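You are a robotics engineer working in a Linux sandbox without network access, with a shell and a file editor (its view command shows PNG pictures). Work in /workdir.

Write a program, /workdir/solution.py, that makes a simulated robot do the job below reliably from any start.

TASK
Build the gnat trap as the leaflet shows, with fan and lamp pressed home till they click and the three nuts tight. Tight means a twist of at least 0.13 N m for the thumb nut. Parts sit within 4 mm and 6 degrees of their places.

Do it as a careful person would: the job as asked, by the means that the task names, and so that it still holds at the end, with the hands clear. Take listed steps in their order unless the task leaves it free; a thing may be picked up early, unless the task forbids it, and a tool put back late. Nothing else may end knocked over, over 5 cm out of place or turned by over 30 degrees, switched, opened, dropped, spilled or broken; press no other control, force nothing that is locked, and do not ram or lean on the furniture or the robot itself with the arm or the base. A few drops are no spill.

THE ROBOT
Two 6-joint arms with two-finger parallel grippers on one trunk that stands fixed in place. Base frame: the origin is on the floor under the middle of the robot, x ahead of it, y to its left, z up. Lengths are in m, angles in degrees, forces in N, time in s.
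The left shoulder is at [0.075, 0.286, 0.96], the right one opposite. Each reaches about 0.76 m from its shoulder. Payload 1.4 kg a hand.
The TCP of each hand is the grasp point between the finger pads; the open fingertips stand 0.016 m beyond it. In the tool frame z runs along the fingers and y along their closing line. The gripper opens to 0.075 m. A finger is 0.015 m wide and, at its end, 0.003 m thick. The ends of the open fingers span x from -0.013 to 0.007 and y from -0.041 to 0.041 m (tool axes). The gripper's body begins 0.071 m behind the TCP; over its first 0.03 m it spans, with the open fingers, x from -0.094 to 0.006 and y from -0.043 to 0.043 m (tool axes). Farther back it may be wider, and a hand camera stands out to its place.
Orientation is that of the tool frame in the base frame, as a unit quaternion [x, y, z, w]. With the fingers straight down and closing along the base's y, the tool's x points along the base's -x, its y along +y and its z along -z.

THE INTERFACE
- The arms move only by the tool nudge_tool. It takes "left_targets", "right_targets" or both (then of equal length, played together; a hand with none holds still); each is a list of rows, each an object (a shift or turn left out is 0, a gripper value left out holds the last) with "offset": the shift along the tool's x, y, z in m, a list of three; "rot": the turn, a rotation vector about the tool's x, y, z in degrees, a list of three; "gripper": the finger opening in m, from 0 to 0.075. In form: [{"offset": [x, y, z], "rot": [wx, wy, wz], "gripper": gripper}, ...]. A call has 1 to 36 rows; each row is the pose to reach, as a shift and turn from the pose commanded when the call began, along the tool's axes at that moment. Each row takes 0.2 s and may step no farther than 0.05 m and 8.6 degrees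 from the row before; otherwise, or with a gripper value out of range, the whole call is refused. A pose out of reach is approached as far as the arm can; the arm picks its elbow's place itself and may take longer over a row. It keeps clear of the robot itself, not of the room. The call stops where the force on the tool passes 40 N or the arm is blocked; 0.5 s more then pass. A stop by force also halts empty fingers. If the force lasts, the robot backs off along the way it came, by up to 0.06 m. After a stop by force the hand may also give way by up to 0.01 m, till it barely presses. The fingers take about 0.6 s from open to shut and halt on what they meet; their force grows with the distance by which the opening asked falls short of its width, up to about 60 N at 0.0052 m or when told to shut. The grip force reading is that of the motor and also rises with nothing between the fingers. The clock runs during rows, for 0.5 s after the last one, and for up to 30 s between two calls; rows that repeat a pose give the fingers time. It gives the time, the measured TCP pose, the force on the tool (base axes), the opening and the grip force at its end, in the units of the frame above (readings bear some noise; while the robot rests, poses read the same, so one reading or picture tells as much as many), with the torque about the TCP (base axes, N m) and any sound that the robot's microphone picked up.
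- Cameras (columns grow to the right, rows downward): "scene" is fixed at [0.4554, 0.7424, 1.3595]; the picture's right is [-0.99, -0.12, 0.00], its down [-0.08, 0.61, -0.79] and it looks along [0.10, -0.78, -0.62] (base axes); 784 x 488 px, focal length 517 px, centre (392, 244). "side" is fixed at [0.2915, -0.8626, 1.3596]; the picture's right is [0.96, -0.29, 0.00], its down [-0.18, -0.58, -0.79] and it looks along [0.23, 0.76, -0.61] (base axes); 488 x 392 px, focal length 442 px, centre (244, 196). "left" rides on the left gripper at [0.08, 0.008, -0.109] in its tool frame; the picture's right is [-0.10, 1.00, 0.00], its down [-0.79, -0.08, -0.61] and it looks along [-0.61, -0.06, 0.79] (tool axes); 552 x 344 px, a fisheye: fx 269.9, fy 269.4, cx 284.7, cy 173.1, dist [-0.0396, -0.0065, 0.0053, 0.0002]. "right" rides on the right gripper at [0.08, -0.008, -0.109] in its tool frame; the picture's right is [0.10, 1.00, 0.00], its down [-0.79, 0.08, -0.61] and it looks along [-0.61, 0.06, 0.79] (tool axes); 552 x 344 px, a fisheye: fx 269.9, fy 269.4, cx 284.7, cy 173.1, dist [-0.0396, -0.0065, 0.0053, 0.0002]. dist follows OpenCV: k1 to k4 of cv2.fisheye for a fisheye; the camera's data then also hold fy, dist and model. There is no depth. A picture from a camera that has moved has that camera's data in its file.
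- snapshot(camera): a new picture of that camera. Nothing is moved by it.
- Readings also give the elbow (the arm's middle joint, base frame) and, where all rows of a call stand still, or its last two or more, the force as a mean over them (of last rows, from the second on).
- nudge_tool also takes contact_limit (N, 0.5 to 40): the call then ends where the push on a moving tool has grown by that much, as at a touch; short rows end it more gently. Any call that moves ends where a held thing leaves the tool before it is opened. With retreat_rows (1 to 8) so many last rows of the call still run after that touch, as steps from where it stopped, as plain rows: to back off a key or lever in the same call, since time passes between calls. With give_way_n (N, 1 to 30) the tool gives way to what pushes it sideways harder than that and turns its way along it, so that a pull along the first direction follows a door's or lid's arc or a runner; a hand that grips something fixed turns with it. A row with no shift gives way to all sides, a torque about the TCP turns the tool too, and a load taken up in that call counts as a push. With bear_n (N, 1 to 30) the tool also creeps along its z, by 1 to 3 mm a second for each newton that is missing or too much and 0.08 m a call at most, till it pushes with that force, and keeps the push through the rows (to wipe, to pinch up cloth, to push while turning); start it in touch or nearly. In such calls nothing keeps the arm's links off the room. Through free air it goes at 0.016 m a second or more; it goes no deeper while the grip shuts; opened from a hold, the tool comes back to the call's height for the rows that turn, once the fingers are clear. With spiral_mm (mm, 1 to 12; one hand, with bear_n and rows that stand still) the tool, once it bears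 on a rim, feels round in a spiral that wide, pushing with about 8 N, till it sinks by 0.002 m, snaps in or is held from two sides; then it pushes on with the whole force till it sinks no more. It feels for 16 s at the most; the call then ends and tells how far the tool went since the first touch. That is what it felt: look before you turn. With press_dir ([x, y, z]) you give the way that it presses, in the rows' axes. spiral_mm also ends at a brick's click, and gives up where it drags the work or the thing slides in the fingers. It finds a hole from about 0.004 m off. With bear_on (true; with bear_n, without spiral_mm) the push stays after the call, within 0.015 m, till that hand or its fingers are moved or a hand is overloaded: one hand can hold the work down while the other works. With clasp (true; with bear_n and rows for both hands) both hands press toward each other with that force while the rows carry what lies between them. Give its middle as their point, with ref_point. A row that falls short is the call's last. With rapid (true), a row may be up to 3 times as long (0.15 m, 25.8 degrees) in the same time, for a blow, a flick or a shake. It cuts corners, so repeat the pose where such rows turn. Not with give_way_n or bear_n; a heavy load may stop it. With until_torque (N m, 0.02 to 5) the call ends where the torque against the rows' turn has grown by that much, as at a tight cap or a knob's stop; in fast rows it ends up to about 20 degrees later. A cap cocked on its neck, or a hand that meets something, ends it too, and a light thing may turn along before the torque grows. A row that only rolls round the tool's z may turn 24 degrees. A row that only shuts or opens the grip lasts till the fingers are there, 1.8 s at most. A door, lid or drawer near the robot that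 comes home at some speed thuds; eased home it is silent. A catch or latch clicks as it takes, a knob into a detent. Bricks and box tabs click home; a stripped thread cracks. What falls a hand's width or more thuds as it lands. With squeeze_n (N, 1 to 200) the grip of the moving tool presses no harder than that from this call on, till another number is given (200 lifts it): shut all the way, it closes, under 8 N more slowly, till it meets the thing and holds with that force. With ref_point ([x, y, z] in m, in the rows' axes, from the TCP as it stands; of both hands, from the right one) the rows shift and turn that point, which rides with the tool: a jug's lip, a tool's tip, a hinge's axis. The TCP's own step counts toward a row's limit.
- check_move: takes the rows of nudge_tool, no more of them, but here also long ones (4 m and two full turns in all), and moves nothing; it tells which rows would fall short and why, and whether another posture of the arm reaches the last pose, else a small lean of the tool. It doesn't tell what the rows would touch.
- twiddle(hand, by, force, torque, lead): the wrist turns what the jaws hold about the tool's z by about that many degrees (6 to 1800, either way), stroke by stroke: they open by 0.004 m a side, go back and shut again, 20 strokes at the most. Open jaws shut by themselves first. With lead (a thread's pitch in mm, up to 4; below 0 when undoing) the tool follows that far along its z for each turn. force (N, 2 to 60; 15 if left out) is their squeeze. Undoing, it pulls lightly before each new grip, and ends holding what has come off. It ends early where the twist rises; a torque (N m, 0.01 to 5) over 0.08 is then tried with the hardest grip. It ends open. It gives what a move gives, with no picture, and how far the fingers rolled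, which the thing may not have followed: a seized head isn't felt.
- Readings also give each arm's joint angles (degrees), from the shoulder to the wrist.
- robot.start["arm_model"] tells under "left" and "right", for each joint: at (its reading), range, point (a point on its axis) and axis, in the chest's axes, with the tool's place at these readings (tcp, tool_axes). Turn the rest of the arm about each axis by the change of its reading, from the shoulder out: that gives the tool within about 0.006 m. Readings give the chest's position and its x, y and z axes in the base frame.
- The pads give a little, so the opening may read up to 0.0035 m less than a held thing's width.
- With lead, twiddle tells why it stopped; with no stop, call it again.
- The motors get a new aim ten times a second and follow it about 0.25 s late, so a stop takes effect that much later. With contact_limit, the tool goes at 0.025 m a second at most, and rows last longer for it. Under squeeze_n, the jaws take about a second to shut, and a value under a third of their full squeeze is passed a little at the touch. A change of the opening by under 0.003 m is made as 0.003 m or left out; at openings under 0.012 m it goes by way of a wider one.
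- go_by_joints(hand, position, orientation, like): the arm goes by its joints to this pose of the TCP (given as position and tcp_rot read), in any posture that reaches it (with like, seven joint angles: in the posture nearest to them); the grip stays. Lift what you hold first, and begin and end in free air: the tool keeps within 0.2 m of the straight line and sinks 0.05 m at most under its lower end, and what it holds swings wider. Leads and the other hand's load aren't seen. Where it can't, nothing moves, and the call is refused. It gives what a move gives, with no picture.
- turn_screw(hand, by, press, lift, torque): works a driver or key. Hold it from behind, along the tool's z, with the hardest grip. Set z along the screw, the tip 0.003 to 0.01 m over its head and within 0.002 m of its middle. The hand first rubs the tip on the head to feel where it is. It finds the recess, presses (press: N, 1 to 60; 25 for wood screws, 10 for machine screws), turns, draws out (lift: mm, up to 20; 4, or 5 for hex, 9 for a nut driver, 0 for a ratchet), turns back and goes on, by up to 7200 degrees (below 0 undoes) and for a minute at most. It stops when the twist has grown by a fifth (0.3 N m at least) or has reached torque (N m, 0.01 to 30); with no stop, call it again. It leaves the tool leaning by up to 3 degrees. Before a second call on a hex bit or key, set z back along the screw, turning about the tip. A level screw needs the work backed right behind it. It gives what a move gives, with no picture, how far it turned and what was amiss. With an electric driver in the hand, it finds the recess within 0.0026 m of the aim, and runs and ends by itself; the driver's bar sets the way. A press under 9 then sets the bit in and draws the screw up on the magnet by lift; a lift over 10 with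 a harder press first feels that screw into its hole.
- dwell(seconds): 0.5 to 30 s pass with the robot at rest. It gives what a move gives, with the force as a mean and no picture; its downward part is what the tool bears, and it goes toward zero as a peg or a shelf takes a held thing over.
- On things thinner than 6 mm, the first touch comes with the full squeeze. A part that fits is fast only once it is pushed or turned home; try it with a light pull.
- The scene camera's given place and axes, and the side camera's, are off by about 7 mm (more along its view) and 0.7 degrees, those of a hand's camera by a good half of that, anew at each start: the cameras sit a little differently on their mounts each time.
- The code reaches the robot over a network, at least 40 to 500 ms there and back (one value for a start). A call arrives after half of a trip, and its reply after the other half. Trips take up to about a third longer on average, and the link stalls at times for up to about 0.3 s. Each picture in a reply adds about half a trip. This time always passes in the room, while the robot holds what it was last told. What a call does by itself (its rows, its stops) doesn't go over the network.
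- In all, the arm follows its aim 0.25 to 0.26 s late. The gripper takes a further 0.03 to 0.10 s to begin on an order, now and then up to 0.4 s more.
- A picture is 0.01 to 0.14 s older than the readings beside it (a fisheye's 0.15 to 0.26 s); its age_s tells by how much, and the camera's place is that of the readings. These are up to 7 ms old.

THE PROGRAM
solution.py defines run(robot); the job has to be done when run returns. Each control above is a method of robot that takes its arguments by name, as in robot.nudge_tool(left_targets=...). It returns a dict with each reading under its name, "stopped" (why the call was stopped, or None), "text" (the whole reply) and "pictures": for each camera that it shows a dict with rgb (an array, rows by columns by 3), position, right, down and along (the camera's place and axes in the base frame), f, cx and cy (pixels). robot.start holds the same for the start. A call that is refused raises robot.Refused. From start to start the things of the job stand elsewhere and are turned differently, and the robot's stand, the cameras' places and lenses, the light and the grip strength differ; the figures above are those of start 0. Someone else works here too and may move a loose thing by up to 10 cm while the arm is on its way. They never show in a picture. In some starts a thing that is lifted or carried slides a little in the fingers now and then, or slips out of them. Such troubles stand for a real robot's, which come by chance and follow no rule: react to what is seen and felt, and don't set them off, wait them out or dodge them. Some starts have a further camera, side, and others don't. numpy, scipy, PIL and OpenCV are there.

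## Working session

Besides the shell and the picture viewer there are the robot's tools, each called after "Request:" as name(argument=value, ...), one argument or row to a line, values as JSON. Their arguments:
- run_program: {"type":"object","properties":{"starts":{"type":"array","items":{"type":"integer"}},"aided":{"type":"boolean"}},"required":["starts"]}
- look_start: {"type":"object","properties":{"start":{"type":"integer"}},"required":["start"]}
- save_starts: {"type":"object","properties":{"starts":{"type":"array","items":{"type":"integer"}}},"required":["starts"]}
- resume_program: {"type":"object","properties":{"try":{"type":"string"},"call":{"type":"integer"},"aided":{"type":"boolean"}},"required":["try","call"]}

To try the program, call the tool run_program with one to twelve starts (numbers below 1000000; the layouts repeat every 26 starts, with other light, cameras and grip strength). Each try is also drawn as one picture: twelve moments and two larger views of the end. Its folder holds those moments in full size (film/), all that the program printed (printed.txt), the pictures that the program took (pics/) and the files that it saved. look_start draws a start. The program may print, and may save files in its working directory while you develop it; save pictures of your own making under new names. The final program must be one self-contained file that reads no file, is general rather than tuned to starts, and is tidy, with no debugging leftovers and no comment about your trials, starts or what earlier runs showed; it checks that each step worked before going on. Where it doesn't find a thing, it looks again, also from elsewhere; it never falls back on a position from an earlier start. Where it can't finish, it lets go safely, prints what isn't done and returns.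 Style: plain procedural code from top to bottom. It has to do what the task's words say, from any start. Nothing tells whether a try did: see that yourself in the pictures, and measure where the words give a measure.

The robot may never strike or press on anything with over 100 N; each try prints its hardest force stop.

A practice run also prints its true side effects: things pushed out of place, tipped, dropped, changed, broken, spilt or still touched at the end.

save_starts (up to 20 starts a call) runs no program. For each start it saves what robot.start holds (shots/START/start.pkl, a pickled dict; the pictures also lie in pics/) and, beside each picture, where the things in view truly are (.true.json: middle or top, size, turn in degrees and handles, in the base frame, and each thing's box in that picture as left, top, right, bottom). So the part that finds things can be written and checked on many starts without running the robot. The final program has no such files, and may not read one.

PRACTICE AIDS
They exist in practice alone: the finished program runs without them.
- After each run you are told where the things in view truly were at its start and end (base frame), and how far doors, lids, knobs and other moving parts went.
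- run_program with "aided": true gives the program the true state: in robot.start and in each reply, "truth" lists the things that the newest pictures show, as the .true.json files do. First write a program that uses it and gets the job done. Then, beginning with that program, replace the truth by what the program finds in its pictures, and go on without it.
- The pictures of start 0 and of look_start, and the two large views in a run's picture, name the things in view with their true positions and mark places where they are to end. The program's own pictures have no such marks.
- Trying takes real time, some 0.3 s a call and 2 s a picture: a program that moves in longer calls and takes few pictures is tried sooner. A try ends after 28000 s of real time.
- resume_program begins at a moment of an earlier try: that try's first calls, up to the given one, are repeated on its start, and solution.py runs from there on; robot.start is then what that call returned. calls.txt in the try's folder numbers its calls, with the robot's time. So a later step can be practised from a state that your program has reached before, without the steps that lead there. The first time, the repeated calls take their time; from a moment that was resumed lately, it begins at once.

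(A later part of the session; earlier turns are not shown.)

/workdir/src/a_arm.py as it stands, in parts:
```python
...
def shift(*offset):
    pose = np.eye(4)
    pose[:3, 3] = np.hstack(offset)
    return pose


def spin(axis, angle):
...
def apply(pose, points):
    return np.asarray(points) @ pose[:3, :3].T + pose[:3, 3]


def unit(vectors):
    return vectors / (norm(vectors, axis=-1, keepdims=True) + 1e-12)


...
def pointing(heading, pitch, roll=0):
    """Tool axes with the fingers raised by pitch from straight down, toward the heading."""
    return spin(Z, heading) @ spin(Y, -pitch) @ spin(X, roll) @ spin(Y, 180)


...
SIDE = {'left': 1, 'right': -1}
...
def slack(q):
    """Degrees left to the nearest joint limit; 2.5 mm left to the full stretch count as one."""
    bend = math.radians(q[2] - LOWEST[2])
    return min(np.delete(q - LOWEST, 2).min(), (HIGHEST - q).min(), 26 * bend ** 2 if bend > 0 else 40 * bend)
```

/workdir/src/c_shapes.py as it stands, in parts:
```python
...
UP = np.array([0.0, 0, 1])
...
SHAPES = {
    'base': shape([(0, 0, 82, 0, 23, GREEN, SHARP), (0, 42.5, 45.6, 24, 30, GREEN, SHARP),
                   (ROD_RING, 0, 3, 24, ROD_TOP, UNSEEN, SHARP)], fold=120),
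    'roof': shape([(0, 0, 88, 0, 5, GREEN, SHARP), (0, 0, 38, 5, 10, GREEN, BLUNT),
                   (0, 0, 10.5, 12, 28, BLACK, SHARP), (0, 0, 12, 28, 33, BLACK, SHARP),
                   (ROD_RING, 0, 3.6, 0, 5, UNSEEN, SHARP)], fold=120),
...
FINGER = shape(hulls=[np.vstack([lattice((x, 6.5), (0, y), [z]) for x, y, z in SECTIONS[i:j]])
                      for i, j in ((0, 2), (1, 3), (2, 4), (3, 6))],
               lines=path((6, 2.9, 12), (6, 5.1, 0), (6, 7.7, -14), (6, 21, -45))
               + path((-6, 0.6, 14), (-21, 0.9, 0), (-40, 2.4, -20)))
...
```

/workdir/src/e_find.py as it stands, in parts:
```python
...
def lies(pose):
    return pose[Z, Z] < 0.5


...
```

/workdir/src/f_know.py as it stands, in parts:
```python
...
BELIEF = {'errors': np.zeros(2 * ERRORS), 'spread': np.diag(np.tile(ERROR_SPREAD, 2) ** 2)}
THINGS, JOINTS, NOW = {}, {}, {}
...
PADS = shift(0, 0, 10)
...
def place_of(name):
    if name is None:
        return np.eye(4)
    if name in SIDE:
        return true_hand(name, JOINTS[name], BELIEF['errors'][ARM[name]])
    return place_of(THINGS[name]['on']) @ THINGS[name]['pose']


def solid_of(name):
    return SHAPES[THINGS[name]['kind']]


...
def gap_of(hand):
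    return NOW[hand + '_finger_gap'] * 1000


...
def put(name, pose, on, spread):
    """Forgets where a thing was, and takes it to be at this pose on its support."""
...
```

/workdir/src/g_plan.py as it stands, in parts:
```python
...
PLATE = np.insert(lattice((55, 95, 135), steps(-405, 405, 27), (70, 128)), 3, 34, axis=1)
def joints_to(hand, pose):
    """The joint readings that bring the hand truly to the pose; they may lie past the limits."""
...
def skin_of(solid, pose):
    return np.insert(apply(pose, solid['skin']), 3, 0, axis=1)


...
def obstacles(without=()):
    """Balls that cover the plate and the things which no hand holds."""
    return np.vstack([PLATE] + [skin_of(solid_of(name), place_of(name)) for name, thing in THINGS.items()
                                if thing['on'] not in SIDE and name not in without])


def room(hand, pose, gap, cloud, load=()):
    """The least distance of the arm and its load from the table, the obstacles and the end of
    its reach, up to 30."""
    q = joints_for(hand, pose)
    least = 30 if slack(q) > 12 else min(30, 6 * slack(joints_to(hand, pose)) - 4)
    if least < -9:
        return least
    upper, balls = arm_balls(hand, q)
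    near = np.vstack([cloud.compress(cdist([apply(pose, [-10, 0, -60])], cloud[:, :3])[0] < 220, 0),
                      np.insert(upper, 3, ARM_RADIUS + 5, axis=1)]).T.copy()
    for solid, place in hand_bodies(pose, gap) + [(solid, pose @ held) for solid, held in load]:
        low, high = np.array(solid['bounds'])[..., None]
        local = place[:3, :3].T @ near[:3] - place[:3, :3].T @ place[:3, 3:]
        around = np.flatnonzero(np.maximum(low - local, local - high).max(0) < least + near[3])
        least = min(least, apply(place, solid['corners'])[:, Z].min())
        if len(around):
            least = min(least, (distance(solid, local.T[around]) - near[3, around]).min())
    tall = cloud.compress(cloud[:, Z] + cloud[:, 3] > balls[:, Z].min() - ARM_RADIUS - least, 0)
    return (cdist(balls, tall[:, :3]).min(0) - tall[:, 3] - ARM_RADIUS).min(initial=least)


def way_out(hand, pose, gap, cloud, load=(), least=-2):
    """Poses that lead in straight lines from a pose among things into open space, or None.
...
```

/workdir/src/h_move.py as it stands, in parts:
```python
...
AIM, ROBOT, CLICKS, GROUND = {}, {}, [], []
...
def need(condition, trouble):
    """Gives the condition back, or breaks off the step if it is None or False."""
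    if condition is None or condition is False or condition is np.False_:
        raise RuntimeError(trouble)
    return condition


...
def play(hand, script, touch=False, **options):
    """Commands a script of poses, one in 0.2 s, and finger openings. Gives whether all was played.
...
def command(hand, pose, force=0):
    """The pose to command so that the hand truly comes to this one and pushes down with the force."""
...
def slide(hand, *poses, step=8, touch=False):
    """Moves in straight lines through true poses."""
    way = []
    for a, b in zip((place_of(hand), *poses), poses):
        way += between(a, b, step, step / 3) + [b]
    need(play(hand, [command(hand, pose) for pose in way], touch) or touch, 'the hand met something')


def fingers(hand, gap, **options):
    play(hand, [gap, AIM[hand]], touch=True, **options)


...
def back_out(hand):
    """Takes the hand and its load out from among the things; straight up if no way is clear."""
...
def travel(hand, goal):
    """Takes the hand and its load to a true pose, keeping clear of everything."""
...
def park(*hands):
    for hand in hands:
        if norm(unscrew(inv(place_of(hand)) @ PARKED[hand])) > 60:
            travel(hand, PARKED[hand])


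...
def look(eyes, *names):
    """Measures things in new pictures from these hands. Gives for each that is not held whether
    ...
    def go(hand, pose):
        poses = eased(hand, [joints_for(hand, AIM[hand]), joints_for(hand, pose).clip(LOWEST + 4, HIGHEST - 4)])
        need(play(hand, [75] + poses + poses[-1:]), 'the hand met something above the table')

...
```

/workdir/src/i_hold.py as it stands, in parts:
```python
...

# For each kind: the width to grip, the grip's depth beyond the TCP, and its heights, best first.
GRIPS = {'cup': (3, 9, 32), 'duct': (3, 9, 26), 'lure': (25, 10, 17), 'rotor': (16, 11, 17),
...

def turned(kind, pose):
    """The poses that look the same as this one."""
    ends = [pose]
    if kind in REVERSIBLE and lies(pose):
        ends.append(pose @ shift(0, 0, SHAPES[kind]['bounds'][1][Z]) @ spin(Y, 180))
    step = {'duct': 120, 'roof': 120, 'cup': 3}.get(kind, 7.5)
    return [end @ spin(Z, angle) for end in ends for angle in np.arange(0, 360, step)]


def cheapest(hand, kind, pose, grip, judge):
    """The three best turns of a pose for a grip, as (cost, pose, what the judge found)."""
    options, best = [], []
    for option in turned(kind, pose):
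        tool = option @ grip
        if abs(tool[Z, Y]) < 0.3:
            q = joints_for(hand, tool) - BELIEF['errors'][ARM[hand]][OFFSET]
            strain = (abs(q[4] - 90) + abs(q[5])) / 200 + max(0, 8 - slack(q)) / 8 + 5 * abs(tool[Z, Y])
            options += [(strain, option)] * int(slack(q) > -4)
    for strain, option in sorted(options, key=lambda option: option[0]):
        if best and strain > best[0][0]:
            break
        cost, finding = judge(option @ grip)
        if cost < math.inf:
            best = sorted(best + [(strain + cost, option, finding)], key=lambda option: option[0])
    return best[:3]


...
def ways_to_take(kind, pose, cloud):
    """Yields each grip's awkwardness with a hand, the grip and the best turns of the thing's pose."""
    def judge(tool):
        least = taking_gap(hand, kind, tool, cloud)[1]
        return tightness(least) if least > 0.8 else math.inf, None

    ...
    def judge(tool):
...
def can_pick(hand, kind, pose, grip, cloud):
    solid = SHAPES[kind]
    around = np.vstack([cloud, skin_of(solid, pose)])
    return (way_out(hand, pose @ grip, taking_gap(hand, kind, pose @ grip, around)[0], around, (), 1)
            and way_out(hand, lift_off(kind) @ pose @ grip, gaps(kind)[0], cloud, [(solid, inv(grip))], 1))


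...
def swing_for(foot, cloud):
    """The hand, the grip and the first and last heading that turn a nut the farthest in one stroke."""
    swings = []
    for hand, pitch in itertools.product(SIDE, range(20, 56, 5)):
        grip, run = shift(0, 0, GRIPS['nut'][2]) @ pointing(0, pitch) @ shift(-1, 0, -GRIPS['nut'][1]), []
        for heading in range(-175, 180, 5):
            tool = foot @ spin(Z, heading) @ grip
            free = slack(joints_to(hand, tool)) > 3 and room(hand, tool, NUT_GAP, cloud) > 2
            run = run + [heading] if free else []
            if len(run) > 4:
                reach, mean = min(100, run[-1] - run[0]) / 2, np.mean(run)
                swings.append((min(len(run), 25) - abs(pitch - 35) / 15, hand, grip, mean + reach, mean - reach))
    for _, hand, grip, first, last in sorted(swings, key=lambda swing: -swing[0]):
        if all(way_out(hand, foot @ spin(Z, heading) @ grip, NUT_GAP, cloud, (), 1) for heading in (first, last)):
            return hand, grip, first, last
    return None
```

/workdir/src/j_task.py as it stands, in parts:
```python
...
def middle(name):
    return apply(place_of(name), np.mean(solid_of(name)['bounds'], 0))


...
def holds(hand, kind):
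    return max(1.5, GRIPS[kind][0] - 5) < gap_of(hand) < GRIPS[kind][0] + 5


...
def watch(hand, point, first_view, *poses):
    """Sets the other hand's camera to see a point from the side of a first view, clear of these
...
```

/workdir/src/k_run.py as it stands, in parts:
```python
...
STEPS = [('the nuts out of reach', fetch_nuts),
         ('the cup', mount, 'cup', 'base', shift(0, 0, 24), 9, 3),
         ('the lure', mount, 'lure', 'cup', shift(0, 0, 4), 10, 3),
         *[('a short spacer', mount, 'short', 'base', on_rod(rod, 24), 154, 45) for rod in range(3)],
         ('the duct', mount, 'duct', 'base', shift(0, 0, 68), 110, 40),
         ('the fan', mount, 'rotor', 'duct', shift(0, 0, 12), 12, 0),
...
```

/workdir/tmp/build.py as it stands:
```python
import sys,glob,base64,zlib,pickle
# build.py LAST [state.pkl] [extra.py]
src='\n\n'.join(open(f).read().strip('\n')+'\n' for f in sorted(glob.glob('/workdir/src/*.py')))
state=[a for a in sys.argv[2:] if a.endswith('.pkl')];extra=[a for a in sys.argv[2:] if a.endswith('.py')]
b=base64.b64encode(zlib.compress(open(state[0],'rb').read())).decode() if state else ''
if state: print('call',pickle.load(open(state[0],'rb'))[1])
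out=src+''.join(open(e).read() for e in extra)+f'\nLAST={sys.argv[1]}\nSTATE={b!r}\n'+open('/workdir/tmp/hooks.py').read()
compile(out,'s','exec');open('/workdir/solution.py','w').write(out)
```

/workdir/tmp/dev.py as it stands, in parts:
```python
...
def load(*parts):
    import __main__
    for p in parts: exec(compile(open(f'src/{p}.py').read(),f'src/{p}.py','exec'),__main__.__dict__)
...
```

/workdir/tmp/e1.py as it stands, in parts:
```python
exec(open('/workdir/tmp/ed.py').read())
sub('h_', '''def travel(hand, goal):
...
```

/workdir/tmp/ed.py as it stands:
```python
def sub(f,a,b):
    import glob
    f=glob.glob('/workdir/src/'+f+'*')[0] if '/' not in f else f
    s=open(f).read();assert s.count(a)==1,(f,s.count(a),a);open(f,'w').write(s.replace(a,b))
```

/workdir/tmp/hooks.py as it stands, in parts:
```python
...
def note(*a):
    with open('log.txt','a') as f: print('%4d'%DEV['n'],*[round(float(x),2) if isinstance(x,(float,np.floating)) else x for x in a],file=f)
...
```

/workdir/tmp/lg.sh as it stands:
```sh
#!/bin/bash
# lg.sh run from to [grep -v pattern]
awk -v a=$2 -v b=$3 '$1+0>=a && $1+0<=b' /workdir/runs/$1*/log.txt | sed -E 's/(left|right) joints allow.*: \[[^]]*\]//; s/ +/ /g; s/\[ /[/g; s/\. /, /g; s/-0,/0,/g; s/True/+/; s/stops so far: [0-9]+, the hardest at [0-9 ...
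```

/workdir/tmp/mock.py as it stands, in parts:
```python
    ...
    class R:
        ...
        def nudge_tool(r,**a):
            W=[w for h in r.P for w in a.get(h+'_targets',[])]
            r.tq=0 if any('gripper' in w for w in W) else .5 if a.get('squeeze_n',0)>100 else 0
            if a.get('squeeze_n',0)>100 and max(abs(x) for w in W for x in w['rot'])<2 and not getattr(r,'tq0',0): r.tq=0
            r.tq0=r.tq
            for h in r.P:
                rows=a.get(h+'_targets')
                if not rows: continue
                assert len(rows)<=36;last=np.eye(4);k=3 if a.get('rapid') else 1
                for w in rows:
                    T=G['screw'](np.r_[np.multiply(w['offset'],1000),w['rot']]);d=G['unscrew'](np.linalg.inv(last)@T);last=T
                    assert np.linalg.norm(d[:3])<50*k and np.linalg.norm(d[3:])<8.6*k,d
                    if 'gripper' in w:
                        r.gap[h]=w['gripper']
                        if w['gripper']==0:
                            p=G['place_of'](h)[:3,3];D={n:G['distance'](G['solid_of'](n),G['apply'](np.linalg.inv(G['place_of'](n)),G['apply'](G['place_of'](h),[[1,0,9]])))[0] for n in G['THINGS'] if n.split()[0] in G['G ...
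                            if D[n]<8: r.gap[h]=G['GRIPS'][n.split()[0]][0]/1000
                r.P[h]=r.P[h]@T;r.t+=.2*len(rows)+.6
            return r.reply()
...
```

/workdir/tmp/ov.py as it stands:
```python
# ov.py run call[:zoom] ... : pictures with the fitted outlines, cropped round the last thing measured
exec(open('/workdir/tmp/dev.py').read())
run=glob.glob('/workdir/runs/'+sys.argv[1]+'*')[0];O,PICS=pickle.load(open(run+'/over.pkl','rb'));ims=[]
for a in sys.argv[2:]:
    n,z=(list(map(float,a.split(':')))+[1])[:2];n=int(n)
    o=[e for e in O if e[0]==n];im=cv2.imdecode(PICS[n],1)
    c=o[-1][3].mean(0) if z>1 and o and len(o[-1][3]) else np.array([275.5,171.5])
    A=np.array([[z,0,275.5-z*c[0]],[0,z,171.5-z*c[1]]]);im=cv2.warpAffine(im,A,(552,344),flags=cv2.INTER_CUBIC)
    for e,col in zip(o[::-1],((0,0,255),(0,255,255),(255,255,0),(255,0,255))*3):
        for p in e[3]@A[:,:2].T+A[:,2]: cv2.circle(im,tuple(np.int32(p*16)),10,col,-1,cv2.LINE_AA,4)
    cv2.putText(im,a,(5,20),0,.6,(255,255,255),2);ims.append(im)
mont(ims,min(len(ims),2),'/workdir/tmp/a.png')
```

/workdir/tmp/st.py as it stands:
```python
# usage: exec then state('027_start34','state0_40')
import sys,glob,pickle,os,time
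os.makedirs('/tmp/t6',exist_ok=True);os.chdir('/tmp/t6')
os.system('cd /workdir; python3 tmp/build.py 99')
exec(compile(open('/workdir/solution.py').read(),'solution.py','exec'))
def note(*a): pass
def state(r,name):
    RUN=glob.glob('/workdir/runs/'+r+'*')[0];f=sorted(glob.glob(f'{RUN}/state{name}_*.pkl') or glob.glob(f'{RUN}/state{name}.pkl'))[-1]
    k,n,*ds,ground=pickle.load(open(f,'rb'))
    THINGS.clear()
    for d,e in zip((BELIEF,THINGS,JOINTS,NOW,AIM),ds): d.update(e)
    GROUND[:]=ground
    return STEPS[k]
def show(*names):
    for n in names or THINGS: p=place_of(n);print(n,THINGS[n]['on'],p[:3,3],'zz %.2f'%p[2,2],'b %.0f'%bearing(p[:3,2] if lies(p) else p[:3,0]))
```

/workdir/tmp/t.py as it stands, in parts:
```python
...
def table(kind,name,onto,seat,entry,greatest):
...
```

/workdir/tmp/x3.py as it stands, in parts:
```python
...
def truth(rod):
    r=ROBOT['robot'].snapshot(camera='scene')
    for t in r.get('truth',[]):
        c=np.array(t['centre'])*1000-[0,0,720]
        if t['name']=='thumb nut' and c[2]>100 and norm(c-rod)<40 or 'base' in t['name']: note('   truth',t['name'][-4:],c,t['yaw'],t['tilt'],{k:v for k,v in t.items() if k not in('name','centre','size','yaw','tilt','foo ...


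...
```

```bash
cd /workdir; python3 - <<'EOF'
import pickle
T=pickle.load(open('runs/030_start18/truth.pkl','rb'))
for n,t in T.items():
    if n>40 and n<130 and t:
        L=[x for x in t if 'violet' in x['name']]
        if L: print(n,L[0]['centre'],L[0].get('yaw'),L[0].get('tilt'))
EOF
W=230 bash tmp/lg.sh 030_start18 67 125 "find (nut|long|short|cup|lure|rotor|roof|duct|rack|block)| [lr] [0-9]+ t[0-9]+ z(2|3)[0-9][0-9]"; python3 tmp/ov.py 030_start18 46 47 53 54 62 63
```

```text
46 [0.766, 0.126, 0.731] -129.0 92
47 [0.766, 0.126, 0.731] -129.0 92
53 [0.775, 0.121, 0.731] -111.0 92
54 [0.775, 0.121, 0.731] -111.0 92
62 [0.775, 0.121, 0.731] -111.0 92
63 [0.775, 0.121, 0.731] -111.0 92
69 [0.775, 0.121, 0.731] -111.0 92
70 [0.775, 0.121, 0.731] -111.0 92
79 [0.775, 0.121, 0.731] -111.0 92
80 [0.775, 0.121, 0.731] -111.0 92
86 [0.775, 0.121, 0.731] -111.0 92
87 [0.775, 0.121, 0.731] -111.0 92
95 [0.775, 0.121, 0.731] -111.0 92
96 [0.775, 0.121, 0.731] -111.0 92
105 [0.775, 0.121, 0.731] -111.0 92
107 [0.775, 0.121, 0.731] -111.0 92
109 [0.775, 0.121, 0.731] -111.0 92
111 [0.775, 0.121, 0.731] -111.0 92
113 [0.775, 0.121, 0.731] -111.0 92
115 [0.775, 0.121, 0.731] -111.0 92
117 [0.775, 0.121, 0.731] -111.0 92
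119 [0.775, 0.121, 0.731] -111.0 92
121 [0.775, 0.121, 0.731] -111.0 92
124 [0.775, 0.121, 0.731] -111.0 92
126 [0.775, 0.121, 0.731] -111.0 92
128 [0.775, 0.121, 0.731] -111.0 92
 67 l 12 t217 z37.2 F [-0.5 0.6 -0.6] T-0.01 gap0.0/34 
 68 l 4 t219 z60.7 F [2.4 0.3 -0.7] T0.01 gap0.0/34 
 70 see l69 lamp None 0.41 109 [-1.3 -7.9 1.3 -1.3 -0.5 0, ] chi 3 0.37 105 [-0.8 6.1 4, -4.9 0.1 -0.1] chi 1
 70 see r70 lamp + 0.53 19 [0.1 -10.1 -10.3 3.4 -0.1 0, ] chi 6
 71 l 2 t222 z67.8 F [1.5 0, -0.8] T0.02 gap0.0/34 
 73 now lamp [672.1 168.9 8.8] [0.5 -0.9 0, ]
 73 plan press lamp left 45
 76 r 23 t246 z157.6 F [-1.6 -1.3 1.4] T-0.01 gap75.0/0 
 77 l 27 t252 z62.2 F [-2, 1, -0.4] T-0.01 gap0.0/34 
 78 l 4 t254 z39.2 F [0.3 0, 0.9] T0.00 gap0.0/34 
 80 see r79 lamp + 0.67 21 [-0.3 0.2 0.1 -0.1 0, 0, ] chi 0
 80 see l80 lamp None 0.41 112 [-2.7 0.6 -0.4 -3.3 -0.5 0, ] chi 5 0.39 103 [-2.2 2, 9.2 -1.7 0, 0, ] chi 3
 81 l 2 t258 z36.1 F [0.2 0.5 1.5] T-0.04 gap0.0/34 
 82 l 5 t260 z28.7 F [-0.7 -0.2 1, ] T0.00 gap0.0/34 
 83 l 20 t264 z14.6 F [2.3 -0.3 -0.6] T0.02 gap0.0/34 
 84 l 12 t268 z39.2 F [2.5 -0.6 -1.6] T-0.01 gap0.0/35 
 85 l 13 t272 z145.9 F [1.1 -0.2 -1, ] T-0.01 gap0.0/34 
 87 see l86 lamp None 0.00 0 [0, 0, 0, 0, 0, 0.] chi 0
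 87 see r87 lamp + 0.61 23 [0, 13.1 -7.6 8.3 0, 0, ] chi 7
 89 now lamp [636.4 206.8 8.8] [0.4 -0.9 0, ]
 89 plan press lamp left 30
 92 r 28 t297 z135.3 F [7.6 2.4 -0.2] T0.02 gap75.0/0 
 93 l 25 t303 z66.2 F [-7.3 1.2 0.7] T0.03 gap0.0/34 
 94 l 4 t305 z44.2 F [-1.4 1.3 1.7] T-0.03 gap0.0/34 
 96 see r95 lamp None 0.42 26 [-4.6 3.2 -2.8 -1.7 0.1 0, ] chi 5 0.59 27 [-1.8 10, -0.4 -2.2 -0.1 -0.1] chi 3
 96 see l96 lamp False 0.29 118 [-1.2 9, -10, -1.4 0.2 0, ] chi 14 0.36 117 [0.6 10.2 -10.5 -4.6 0.3 -0.1] chi 5
 96 TROUBLE a part is not where it was 1658
 97 l 2 t309 z42.5 F [-1.3 0.3 1.1] T0.00 gap10.0/0 
 98 l 4 t310 z63.0 F [0.1 0.8 -0.9] T0.04 gap10.0/0 
 100 r 2 t318 z135.0 F [1.2 0.5 -0.7] T-0.03 gap75.0/0 
```

View /workdir/tmp/a.png

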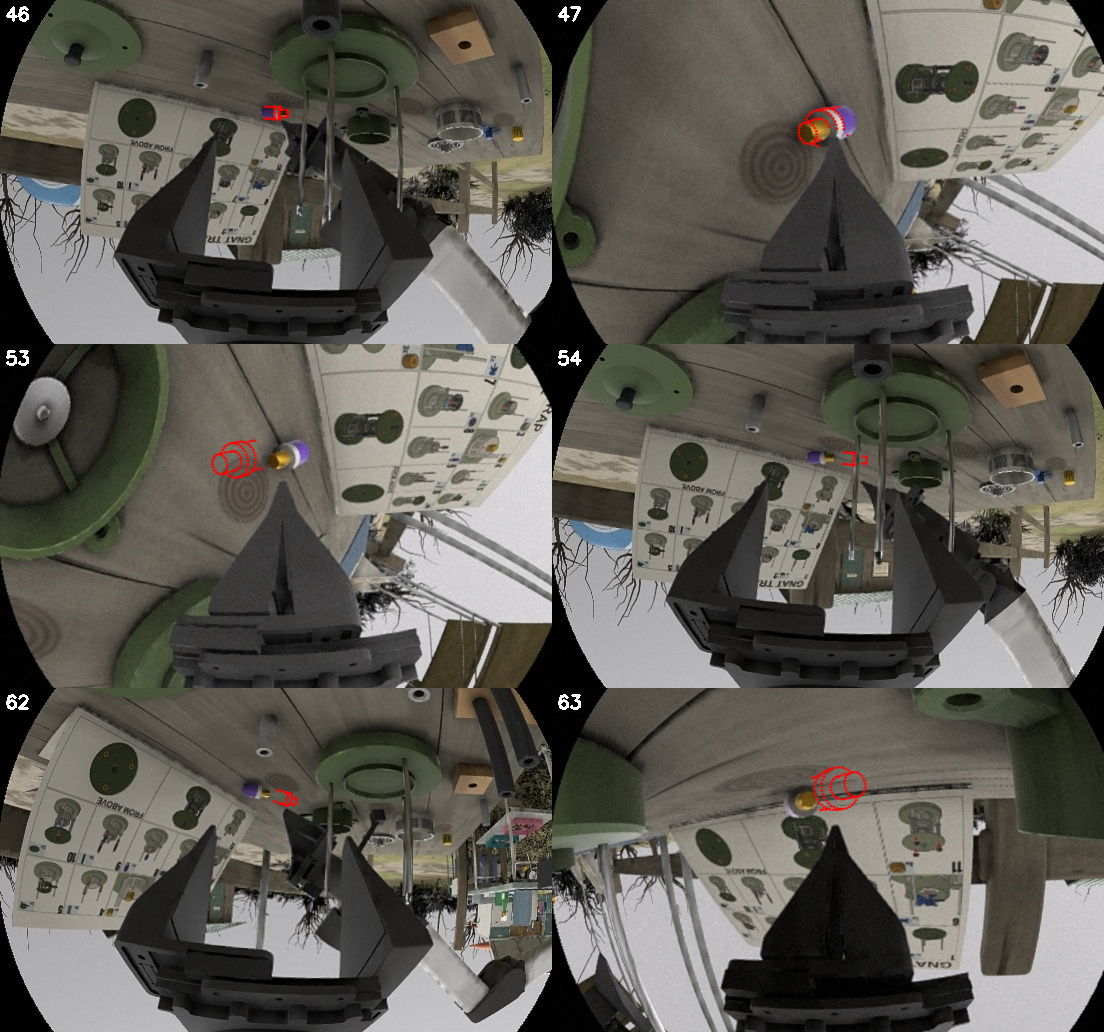

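```bash
cd /workdir; cat > tmp/q9.py <<'EOF'
exec(open('/workdir/tmp/st.py').read())
st=state('m18_',10);name='lamp';T=dict(THINGS)
k,n,*ds,g=pickle.load(open('/workdir/runs/030_start18/state0_40.pkl','rb'))
BELIEF['errors']=ds[0]['errors']
for n_ in ('lamp','base','leaflet'): THINGS[n_]['pose']=ds[1][n_]['pose']
THINGS['lamp']['pose'][2,3]=10.5
show('lamp','base','leaflet')
for label,cloud in (('now',obstacles([name])),('bare',np.vstack([PLATE]+[skin_of(solid_of(n_),place_of(n_)) for n_ in ('base','leaflet')]))):
  P=place_of(name);res=[]
  for h,w in ((5,12),(8,12),(16,22)):
    for heading,pitch,roll in itertools.product(range(-70,20,5),range(45,80,3),range(-60,61,10)):
        tool=shift(apply(P,[0,0,h]))@pointing(heading,pitch)@spin(Z,roll)@shift(-1,0,-12)
        c=tool[:3,1]@P[:3,2]
        if abs(c)<.5:
            s=slack(joints_to('left',tool))
            if s>0: res.append((round(float(room('left',tool,w+7,cloud)),1),h,heading,pitch,roll,round(float(c),2),round(float(s),1),round(float(room('left',tool,w+7,PLATE)),1)))
  print(label,len(res));[print(r) for r in sorted(res)[::-1][:12]]
EOF
python3 tmp/q9.py
```

```text
lamp None [758.  125.8  10.5] zz 0.01 b -52
base None [581.7  82.4  -1.7] zz 1.00 b -3
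leaflet None [837.6  -0.7   0. ] zz 0.86 b -4
now 1310
(-1.7, 5, -30, 57, 40, 0.05, 1.0, -1.7)
(-2.3, 8, -35, 57, 50, 0.22, 1.0, -2.3)
(-2.3, 5, -35, 57, 50, 0.22, 1.9, -2.3)
(-2.3, 5, -40, 57, 50, 0.29, 0.7, -2.3)
(-2.5, 8, -35, 60, 50, 0.19, 3.6, -2.5)
(-2.5, 8, -40, 60, 50, 0.25, 2.3, -2.5)
(-2.5, 8, -45, 60, 50, 0.32, 0.4, -2.5)
(-2.5, 5, -35, 60, 50, 0.19, 4.5, -2.5)
(-2.5, 5, -40, 60, 50, 0.25, 3.2, -2.5)
(-2.5, 5, -45, 60, 50, 0.32, 1.3, -2.5)
(-2.7, 5, -45, 57, 60, 0.42, 0.7, -2.7)
(-2.8, 8, -45, 60, 60, 0.38, 2.2, -2.8)
bare 1310
(-1.7, 5, -30, 57, 40, 0.05, 1.0, -1.7)
(-2.3, 8, -35, 57, 50, 0.22, 1.0, -2.3)
(-2.3, 5, -35, 57, 50, 0.22, 1.9, -2.3)
(-2.3, 5, -40, 57, 50, 0.29, 0.7, -2.3)
(-2.5, 8, -35, 60, 50, 0.19, 3.6, -2.5)
(-2.5, 8, -40, 60, 50, 0.25, 2.3, -2.5)
(-2.5, 8, -45, 60, 50, 0.32, 0.4, -2.5)
(-2.5, 5, -35, 60, 50, 0.19, 4.5, -2.5)
(-2.5, 5, -40, 60, 50, 0.25, 3.2, -2.5)
(-2.5, 5, -45, 60, 50, 0.32, 1.3, -2.5)
(-2.7, 8, -40, 57, 60, 0.37, 1.6, -2.7)
(-2.7, 5, -40, 57, 60, 0.37, 2.5, -2.7)
```

```bash
cd /workdir; grep -n "GRIPS\|gaps(\|holds(\|taking_gap" src/*.py | cut -c1-190
```

```text
src/e_find.py:172:    for kind in filter(wanted, GRIPS):
src/i_hold.py:4:GRIPS = {'cup': (3, 9, 32), 'duct': (3, 9, 26), 'lure': (25, 10, 17), 'rotor': (16, 11, 17),
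src/i_hold.py:11:    width, depth, *heights = GRIPS[kind]
src/i_hold.py:24:def gaps(kind):
src/i_hold.py:26:    return GRIPS[kind][0], max(13, GRIPS[kind][0] + 5)
src/i_hold.py:29:def taking_gap(hand, kind, tool, cloud):
src/i_hold.py:31:    for gap in (GRIPS[kind][0] + 14, max(13, GRIPS[kind][0] + 8)):
src/i_hold.py:72:        least = taking_gap(hand, kind, tool, cloud)[1]
src/i_hold.py:92:            least = min(least, *[room(hand, shift(0, 0, height) @ tool, gap, cloud) for gap in gaps(kind)])
src/i_hold.py:110:    return (way_out(hand, pose @ grip, taking_gap(hand, kind, pose @ grip, around)[0], around, (), 1)
src/i_hold.py:111:            and way_out(hand, lift_off(kind) @ pose @ grip, gaps(kind)[0], cloud, [(solid, inv(grip))], 1))
src/i_hold.py:123:    return (way_out(hand, shift(0, 0, entry + 4) @ pose @ grip, gaps(kind)[0], cloud, [(solid, inv(grip))], least)
src/i_hold.py:124:            and way_out(hand, shift(0, 0, fall) @ pose @ grip, gaps(kind)[1], cloud, (), least))
src/i_hold.py:168:        grip, run = shift(0, 0, GRIPS['nut'][2]) @ pointing(0, pitch) @ shift(-1, 0, -GRIPS['nut'][1]), []
src/j_task.py:23:def holds(hand, kind):
src/j_task.py:24:    return max(1.5, GRIPS[kind][0] - 5) < gap_of(hand) < GRIPS[kind][0] + 5
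src/j_task.py:34:    fingers(hand, taking_gap(hand, kind, place_of(name) @ grip, obstacles())[0])
src/j_task.py:48:    need(holds(hand, kind), f'the fingers missed the {kind}')
src/j_task.py:59:    need(holds(hand, THINGS[name]['kind']), 'a part slipped out of the fingers')
src/j_task.py:69:    fingers(hand, gaps(THINGS[name]['kind'])[1])
src/j_task.py:102:            room(hand, tool(height), gap, cloud) > -1 for height in steps(fall, entry + 4, 12) for gap in gaps(kind))
src/j_task.py:109:        need(holds(hand, kind), 'a part slipped out of the fingers')
src/j_task.py:159:    fingers(hand, gaps(THINGS[name]['kind'])[1])
src/j_task.py:343:        parts = [part for kind in GRIPS for part in loose(kind)]
src/j_task.py:370:        if not holds(hand, 'nut'):
src/k_run.py:26:            falls = (0, 8, 30) if holds(hand, thing['kind']) else ()
src/k_run.py:30:                fingers(hand, gaps(thing['kind'])[1])
```

```bash
cd /workdir; cat > tmp/e.py <<'EOF'
exec(open('/workdir/tmp/ed.py').read())
s=open('/workdir/src/i_hold.py').read()
a=s.index('# For each kind: the width');b=s.index('def turned(')
s=s[:a]+'''# Each kind's grips, best first: the width to grip, its depth beyond the TCP and its height on the part.
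GRIPS = {'cup': [(3, 9, 32)], 'duct': [(3, 9, 26)], 'lure': [(25, 10, 17)], 'rotor': [(16, 11, 17)],
         'grid': [(26, 10, 18.5)], 'lamp': [(20, 10, 33), (20, 10, 27), (22, 10, 16), (12, 13, 6)],
         'short': [(16, 6, 34), (16, 6, 24)], 'long': [(16, 4, 62), (16, 4, 76)],
         'roof': [(24, 4, 28)], 'nut': [(22, 11, 8.5)]}


def grips(kind, lying):
    """Tool poses in the thing's frame, each with a cost for its awkwardness, cheapest first."""
    pitches = ([*range(40, 141, 10), *range(-120, -39, 10)] if lying
               else [*range(-15, 50, 3 if kind == 'cup' else 5), *range(50, 72, 2)])
    found = []
    for pitch, (rank, (width, depth, height)) in itertools.product(pitches, enumerate(GRIPS[kind])):
        lean = pointing(0, pitch) @ shift(-1, 0, -max(depth, (20 - width / 2) * lying))
        for heading in np.arange(0, 120, 7.5) if kind in ('duct', 'roof') else [0]:
            for side in (-39.5, 39.5) if kind in ('cup', 'duct') else [0]:
                ahead = 0.27 * pitch - 7 if side else 0
                found.append((abs(abs(pitch) - 25) / 60 + rank, spin(Z, heading) @ shift(ahead, side, height) @ lean))
    return sorted(found, key=lambda grip: grip[0])


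def gaps(kind, grip):
    """The openings for holding and for letting go."""
    width = min(GRIPS[kind], key=lambda hold: abs(hold[2] - (grip @ PADS)[Z, 3]))[0]
    return width, max(13, width + 5)


def taking_gap(hand, kind, pose, grip, cloud):
    """The opening for taking a thing, which is narrower in a tight spot, and the room that it leaves."""
    width = gaps(kind, grip)[0]
    for gap in (width + 14, max(13, width + 8)):
        least = room(hand, pose @ grip, gap, cloud)
        if not -2.2 < least < 1:
            break
    return gap, least


'''+s[b:]
open('/workdir/src/i_hold.py','w').write(s)
sub('i_','if abs(tool[Z, Y]) < 0.3:','if abs(tool[Z, Y]) < (0.62 if lies(pose) else 0.3):')
sub('i_','cost, finding = judge(option @ grip)','cost, finding = judge(option)')
sub('i_','''    def judge(tool):
        least = taking_gap(hand, kind, tool, cloud)[1]''','''    def judge(option):
        least = taking_gap(hand, kind, option, grip, cloud)[1]''')
sub('i_','''    def judge(tool):
        best, least = (math.inf, None), 30
''','''    def judge(option):
        tool, best, least = option @ grip, (math.inf, None), 30
''')
sub('i_','for gap in gaps(kind)])','for gap in gaps(kind, grip)])')
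sub('i_','taking_gap(hand, kind, pose @ grip, around)','taking_gap(hand, kind, pose, grip, around)')
sub('i_','@ pose @ grip, gaps(kind)[0], cloud, [(solid, inv(grip))], 1))','@ pose @ grip, gaps(kind, grip)[0], cloud, [(solid, inv(grip))], 1))')
sub('i_','''    solid = SHAPES[kind]
    return (way_out(hand, shift(0, 0, entry + 4) @ pose @ grip, gaps(kind)[0], cloud, [(solid, inv(grip))], least)
            and way_out(hand, shift(0, 0, fall) @ pose @ grip, gaps(kind)[1], cloud, (), least))''',
'''    shut, opened = gaps(kind, grip)
    return (way_out(hand, shift(0, 0, entry + 4) @ pose @ grip, shut, cloud, [(SHAPES[kind], inv(grip))], least)
            and way_out(hand, shift(0, 0, fall) @ pose @ grip, opened, cloud, (), least))''')
sub('i_','''    swings = []
''','''    swings, (_, depth, height) = [], GRIPS['nut'][0]
''')
sub('i_',"shift(0, 0, GRIPS['nut'][2]) @ pointing(0, pitch) @ shift(-1, 0, -GRIPS['nut'][1])","shift(0, 0, height) @ pointing(0, pitch) @ shift(-1, 0, -depth)")
sub('j_','''def holds(hand, kind):
    return max(1.5, GRIPS[kind][0] - 5) < gap_of(hand) < GRIPS[kind][0] + 5
''','''def holds(hand, width):
    return max(1.5, width - 5) < gap_of(hand) < width + 5


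def held_gaps(name):
    return gaps(THINGS[name]['kind'], inv(THINGS[name]['pose']))
''')
sub('j_','taking_gap(hand, kind, place_of(name) @ grip, obstacles())','taking_gap(hand, kind, place_of(name), grip, obstacles())')
sub('j_',"need(holds(hand, kind), f'the fingers missed","need(holds(hand, gaps(kind, grip)[0]), f'the fingers missed")
sub('j_',"need(holds(hand, THINGS[name]['kind']),","need(holds(hand, held_gaps(name)[0]),")
sub('j_',"""    fingers(hand, gaps(THINGS[name]['kind'])[1])
    put(name, end""","""    fingers(hand, held_gaps(name)[1])
    put(name, end""")
sub('j_',"""    fingers(hand, gaps(THINGS[name]['kind'])[1])
    put(name, seat""","""    fingers(hand, held_gaps(name)[1])
    put(name, seat""")
sub('j_',"for gap in gaps(kind))","for gap in held_gaps(name))")
sub('j_',"need(holds(hand, kind), 'a part","need(holds(hand, held_gaps(name)[0]), 'a part")
sub('j_',"holds(hand, 'nut')","holds(hand, gaps('nut', grip)[0])")
sub('k_',"holds(hand, thing['kind'])","holds(hand, held_gaps(name)[0])")
sub('k_',"gaps(thing['kind'])[1]","held_gaps(name)[1]")
sub('g_',"""        least = min(least, apply(place, solid['corners'])[:, Z].min())
""","""        # A fingertip may brush the table.
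        least = min(least, apply(place, solid['corners'])[:, Z].min() + 2.5 * (solid is FINGER))
""")
sub('/workdir/tmp/mock.py',"r.gap[h]=G['GRIPS'][n.split()[0]][0]/1000","r.gap[h]=G['gaps'](n.split()[0],np.linalg.inv(G['place_of'](n))@G['place_of'](h))[0]/1000")
EOF
python3 tmp/e.py; cp runs/030_start18/state0_40.pkl tmp/s0/18.pkl; cat > tmp/q9.py <<'EOF'
exec(open('/workdir/tmp/st.py').read())
st=state('m18_',10);name='lamp';T=dict(THINGS)
k,n,*ds,g=pickle.load(open('/workdir/runs/030_start18/state0_40.pkl','rb'))
BELIEF['errors']=ds[0]['errors']
for n_ in ('lamp','base','leaflet'): THINGS[n_]['pose']=ds[1][n_]['pose']
for z in (8.4,10.5):
  THINGS['lamp']['pose'][2,3]=z;cloud=obstacles([name]);print(z)
  for a,h,g,t in ways_to_take('lamp',place_of(name),cloud):
    tool=t[0][1]@g;print(round(a,2),h,round(t[0][0],2),tool[:3,3],tool[:3,2].round(2).tolist(),tool[:3,1].round(2).tolist(),taking_gap(h,'lamp',t[0][1],g,cloud),bool(can_pick(h,'lamp',t[0][1],g,cloud)))
  g=[g for a,g in grips('lamp',True) if gaps('lamp',g)[0]==12 and g[2,2]>.7][0]
  for o in turned('lamp',place_of(name)):
    tool=o@g
    if abs(tool[2,1])<.8 and tool[2,2]<0: print(round(tool[2,1],2),round(slack(joints_to('left',tool)),1),[round(float(room('left',tool,gp,cloud)),1) for gp in (26,20)])
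EOF
python3 tmp/q9.py
```

```text
8.4
0.0 -21.7 [-134.0, -134.0]
0.13 -15.1 [-94.7, -94.7]
0.26 -9.0 [-57.8, -57.8]
0.38 -3.4 [-24.3, -24.3]
0.5 0.8 [-1.6, -0.4]
0.61 5.0 [-13.7, -13.7]
0.71 8.3 [-20.9, -20.9]
0.79 10.4 [-31.1, -31.1]
-0.79 -70.0 [-424.2, -424.2]
-0.71 -63.4 [-384.5, -384.5]
-0.61 -56.6 [-343.7, -343.7]
-0.5 -49.7 [-301.9, -301.9]
-0.38 -42.6 [-259.5, -259.5]
-0.26 -35.5 [-217.1, -217.1]
-0.13 -28.5 [-175.0, -175.0]
10.5
0.0 -21.6 [-133.7, -133.7]
0.13 -15.1 [-94.4, -94.4]
0.26 -8.9 [-57.5, -57.5]
0.38 -3.3 [-23.8, -23.8]
0.5 0.9 [-0.1, -0.1]
0.61 5.1 [-13.8, -13.8]
0.71 8.4 [-20.8, -20.8]
0.79 10.6 [-31.1, -31.1]
-0.79 -70.0 [-423.7, -423.7]
-0.71 -63.3 [-384.1, -384.1]
-0.61 -56.6 [-343.3, -343.3]
-0.5 -49.6 [-301.6, -301.6]
-0.38 -42.6 [-259.3, -259.3]
-0.26 -35.5 [-216.8, -216.8]
-0.13 -28.5 [-174.8, -174.8]
```

```bash
cd /workdir; cat > tmp/x7.py <<'EOF'

def lamp_truth(hand):
    t=[x for x in ROBOT['robot'].snapshot(camera=hand)['truth'] if 'violet' in x['name']]
    return (np.array(t[0]['centre'])*1000,t[0]['yaw']) if t else (None,None)
def test():
    name='lamp'
    for pitch,roll,along,sign,force in [(57,78,27,-1,5),(50,0,27,1,5),(57,78,30,-1,2),(57,50,27,1,5),(57,90,30,-1,5)]:
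        P=place_of(name);pt=apply(P,[0,0,along]);pt[2]=20.5;way=unit(P[:3,2]*[1,1,0])*sign;cloud=obstacles();beside=obstacles([name]);C=[]
        for hand,heading,r in itertools.product(SIDE,range(-120,121,8),(roll,-roll)):
            lean=pointing(heading,pitch)@spin(Z,r)@shift(-1.2 if roll else -5.5,0,-16)
            if slack(joints_to(hand,shift(pt)@lean))>6: C.append((-abs(spin(Z,heading)[:3,0]@way),hand,lean))
        for c,hand,lean in sorted(C,key=lambda c:c[0]):
            tool=lambda h,l=0:shift(pt+h*UP+l*way)@lean
            if room(hand,tool(8),0,cloud)>3 and room(hand,tool(2,20),0,beside)>3 and way_out(hand,tool(8),0,cloud): break
        else: note('skip',pitch,roll);continue
        fingers(hand,0,squeeze_n=30);eyes=watch(hand,pt,tool(0),tool(0),tool(40));travel(hand,tool(8))
        look(eyes,name);pt=apply(place_of(name),[0,0,along]);pt[2]=20.5
        slide(hand,tool(5));a,ya=lamp_truth(hand);slide(hand,tool(-2),step=2,touch=True)
        note('variant',pitch,roll,along,sign,force,hand,c,way)
        for ls in ([0,0,0],[1,3,6,9,10,10],[11,13,16,19,20,20]):
            play(hand,[command(hand,tool(0,l),force) for l in ls],touch=True)
            b,yb=lamp_truth(hand);note('  moved',b-a,yb-ya,'tip',apply(place_of(hand),[1.2,0,16])-pt)
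        slide(hand,tool(12,20),step=3,touch=True);b,yb=lamp_truth(hand);note('  moved',b-a,yb-ya)
        m=middle(name);THINGS[name]['pose']=shift(m+(b-a))@spin(Z,yb-ya)@shift(-m)@place_of(name)
        back_out(hand);park(*eyes[::-1])
STEPS[:]=[('test',test)]
EOF
python3 tmp/build.py 99 tmp/x7.py
```

```text
(no output)
```

Request:
run_program(
  starts=[37,17],
  aided=true,
)

```text
start 37: the program ran to its end; ended at 369 s after 151 calls; force stops 0; side effects: none; picture: runs/031_start37/film.png
truly, at the start (base frame, m): gnat trap base middle [0.579, -0.06, 0.807], turned -83.0 degrees; catch cup middle [0.475, 0.157, 0.74], turned 90.0 degrees; scent lure middle [0.394, 0.131, 0.732], turned 4.0 degrees; fan duct middle [0.654, 0.141, 0.737], turned 148.0 degrees; lamp grid middle [0.788, 0.389, 0.732], turned 96.0 degrees; rain roof middle [0.698, -0.285, 0.736], turned 154.0 degrees; short spacer middle [0.415, -0.418, 0.742], turned 19.0 degrees; long spacer middle [0.466, -0.223, 0.774], turned -90.0 degrees; short spacer middle [0.538, -0.319, 0.742], turned 153.0 degrees; long spacer middle [0.466, -0.273, 0.774], turned -90.0 degrees; short spacer middle [0.482, -0.505, 0.742], turned 58.0 degrees; long spacer middle [0.466, -0.323, 0.774], turned -90.0 degrees; fan rotor middle [0.471, 0.298, 0.73], turned -101.0 degrees; violet lamp middle [0.441, 0.047, 0.731], turned -137.0 degrees; thumb nut middle [0.435, -0.13, 0.726], turned -69.0 degrees; thumb nut middle [0.734, -0.075, 0.726], turned 85.0 degrees
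truly, at the end (base frame, m): gnat trap base middle [0.579, -0.06, 0.807], turned -83.0 degrees; catch cup middle [0.475, 0.157, 0.74], turned 90.0 degrees; scent lure middle [0.394, 0.131, 0.732], turned 4.0 degrees; fan duct middle [0.654, 0.141, 0.737], turned 148.0 degrees; lamp grid middle [0.788, 0.389, 0.732], turned 96.0 degrees; rain roof middle [0.698, -0.285, 0.736], turned 154.0 degrees; short spacer middle [0.415, -0.418, 0.742], turned 19.0 degrees; long spacer middle [0.466, -0.223, 0.774], turned -90.0 degrees; short spacer middle [0.538, -0.319, 0.742], turned 153.0 degrees; long spacer middle [0.466, -0.273, 0.774], turned -90.0 degrees; short spacer middle [0.482, -0.505, 0.742], turned 58.0 degrees; long spacer middle [0.466, -0.323, 0.774], turned -90.0 degrees; fan rotor middle [0.471, 0.298, 0.73], turned -101.0 degrees; violet lamp middle [0.437, 0.039, 0.731], turned -148.0 degrees; thumb nut middle [0.435, -0.13, 0.726], turned -69.0 degrees; thumb nut middle [0.734, -0.075, 0.726], turned 85.0 degrees
The gnat trap is built.

start 17: the program ran to its end; ended at 318 s after 146 calls; force stops 0; side effects: gt lamp on the floor; picture: runs/031_start17/film.png
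truly, at the start (base frame, m): gnat trap base middle [0.535, -0.008, 0.807], turned -89.0 degrees; catch cup middle [0.434, 0.143, 0.74], turned 106.0 degrees; scent lure middle [0.402, 0.251, 0.732], turned 174.0 degrees; fan duct middle [0.62, 0.193, 0.737], turned -138.0 degrees; lamp grid middle [0.576, 0.373, 0.732], turned -135.0 degrees; rain roof middle [0.653, -0.231, 0.736], turned 109.0 degrees; short spacer middle [0.432, -0.366, 0.727], turned 169.0 degrees; long spacer middle [0.464, -0.207, 0.774], turned -79.0 degrees; short spacer middle [0.523, -0.419, 0.742], turned -127.0 degrees; long spacer middle [0.474, -0.256, 0.774], turned -79.0 degrees; short spacer middle [0.35, -0.397, 0.742], turned 171.0 degrees; long spacer middle [0.484, -0.305, 0.774], turned -79.0 degrees; fan rotor middle [0.429, 0.336, 0.73], turned -60.0 degrees; violet lamp middle [0.374, -0.118, 0.731], turned -176.0 degrees; thumb nut middle [0.417, -0.406, 0.726], turned 144.0 degrees; thumb nut middle [0.461, -0.391, 0.726], turned 174.0 degrees
truly, at the end (base frame, m): gnat trap base middle [0.535, -0.008, 0.807], turned -89.0 degrees; catch cup middle [0.434, 0.143, 0.74], turned 106.0 degrees; scent lure middle [0.402, 0.251, 0.732], turned 174.0 degrees; fan duct middle [0.62, 0.193, 0.737], turned -138.0 degrees; lamp grid middle [0.576, 0.373, 0.732], turned -135.0 degrees; rain roof middle [0.653, -0.231, 0.736], turned 109.0 degrees; short spacer middle [0.432, -0.366, 0.727], turned 169.0 degrees; long spacer middle [0.464, -0.207, 0.774], turned -79.0 degrees; short spacer middle [0.523, -0.419, 0.742], turned -127.0 degrees; long spacer middle [0.474, -0.256, 0.774], turned -79.0 degrees; short spacer middle [0.35, -0.397, 0.742], turned 171.0 degrees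; long spacer middle [0.484, -0.305, 0.774], turned -79.0 degrees; fan rotor middle [0.429, 0.336, 0.73], turned -60.0 degrees; violet lamp middle [0.249, -0.159, 0.011], turned 66.0 degrees; thumb nut middle [0.417, -0.406, 0.726], turned 144.0 degrees; thumb nut middle [0.461, -0.391, 0.726], turned 174.0 degrees
The gnat trap is built.
```

```bash
cd /workdir; grep -h "variant\|moved\|skip\|TROUB\|Error" runs/031_*/log.txt
```

```text
  51 variant 57 78 27 -1 5 left -1.0 [0.1 1.  0. ]
  53   moved [-1.  0.  0.] 354.0 tip [-0.9 -0.3 -1. ]
  55   moved [-2.  2.  1.] 329.0 tip [ 0.8  8.5 -0.3]
  57   moved [-2.  7.  3.] 303.0 tip [ 0.6 16.7  0.7]
  59   moved [-38.   6.   0.] 175.0
  73 variant 50 0 27 1 5 right -1.0 [ 0.2  1.  -0. ]
  75   moved [-19.   1.   0.] -2.0 tip [-6.9 -4.5 -3.8]
  77   moved [-19.   1.   0.] -2.0 tip [-3.6  5.5 -3. ]
  79   moved [-19.   1.   0.] -2.0 tip [-3.5 15.4 -4.7]
  81   moved [-19.   1.   0.] -2.0
  95 variant 57 78 30 -1 2 left -0.99 [-0.5 -0.9  0. ]
  97   moved [ -60.    0. -441.] -163.0 tip [-0.7  3.2 -5.6]
  99   moved [ -68.  -48. -720.] 69.0 tip [-3.7 -5.7 -5. ]
 101   moved [ -68.  -48. -720.] 69.0 tip [ -9.  -14.8  -5.1]
 103   moved [ -68.  -48. -720.] 69.0
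 115 variant 57 50 27 1 5 right -0.98 [-0.7  0.7 -0. ]
 117   moved [0. 0. 0.] 0.0 tip [ 6.5 -3.5 -8.4]
 119   moved [0. 0. 0.] 0.0 tip [-0.1  2.8 -8.9]
 121   moved [0. 0. 0.] 0.0 tip [-7.3 10.1 -8.5]
 123   moved [0. 0. 0.] 0.0
 135 variant 57 90 30 -1 5 right -0.94 [ 0.7 -0.7  0. ]
 137   moved [0. 0. 0.] 0.0 tip [  4.3  -4.9 -10.9]
 139   moved [0. 0. 0.] 0.0 tip [ 12.2 -13.4 -11.8]
 141   moved [0. 0. 0.] 0.0 tip [ 20.5 -19.8 -11.8]
 143   moved [0. 0. 0.] 0.0
  51 variant 57 78 27 -1 5 left -0.99 [-0.6  0.8  0. ]
  53   moved [0. 1. 0.] -10.0 tip [-1.1 -0.2 -1.4]
  55   moved [-2.  4.  2.] 287.0 tip [-5.1  8.2  0.3]
  57   moved [-6.  3.  2.] 312.0 tip [-17.   19.2  -8.1]
  59   moved [-4. -1.  0.] -12.0
  73 variant 50 0 27 1 5 left -1.0 [ 0.4 -0.9 -0. ]
  75   moved [0. 0. 0.] -2.0 tip [ 1.6 -2.8  1.9]
  77   moved [ 2. -5.  5.] 34.0 tip [  5.  -11.7   3.3]
  79   moved [ 3. -7.  6.] 37.0 tip [  7.4 -20.    1.2]
  81   moved [ 2. -3.  0.] 0.0
  95 variant 57 78 30 -1 2 left -1.0 [-0.4  0.9  0. ]
  97   moved [-1.  0.  0.] -3.0 tip [ 0.   0.2 -0.3]
  99   moved [-1.  2.  1.] -19.0 tip [-3.   9.5  0.5]
 101   moved [ 0. -8.  0.] -3.0 tip [-11.   19.6  -5. ]
 103   moved [ 0. -8.  0.] -3.0
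 117 variant 57 50 27 1 5 left -0.99 [ 0.3 -0.9 -0. ]
 119   moved [-3. -1.  0.] -4.0 tip [-4.8 -0.5 -1.5]
 121   moved [-2. -1.  0.] -1.0 tip [-5.2 -8.  -4. ]
 123   moved [ 0. -5.  4.] 14.0 tip [ -2.1 -17.6  -5.2]
 125   moved [-1.  1.  0.] 2.0
 139 variant 57 90 30 -1 5 left -0.98 [-0.4  0.9  0. ]
 141   moved [-1.  0.  0.] -1.0 tip [-2.2  0.8 -2.2]
 143   moved [-2.  2.  0.] -5.0 tip [-5.8  8.4 -1.6]
 145   moved [-4.  6.  3.] -23.0 tip [-9.2 16.3  0. ]
 147   moved [-1.  3.  0.] 2.0
```

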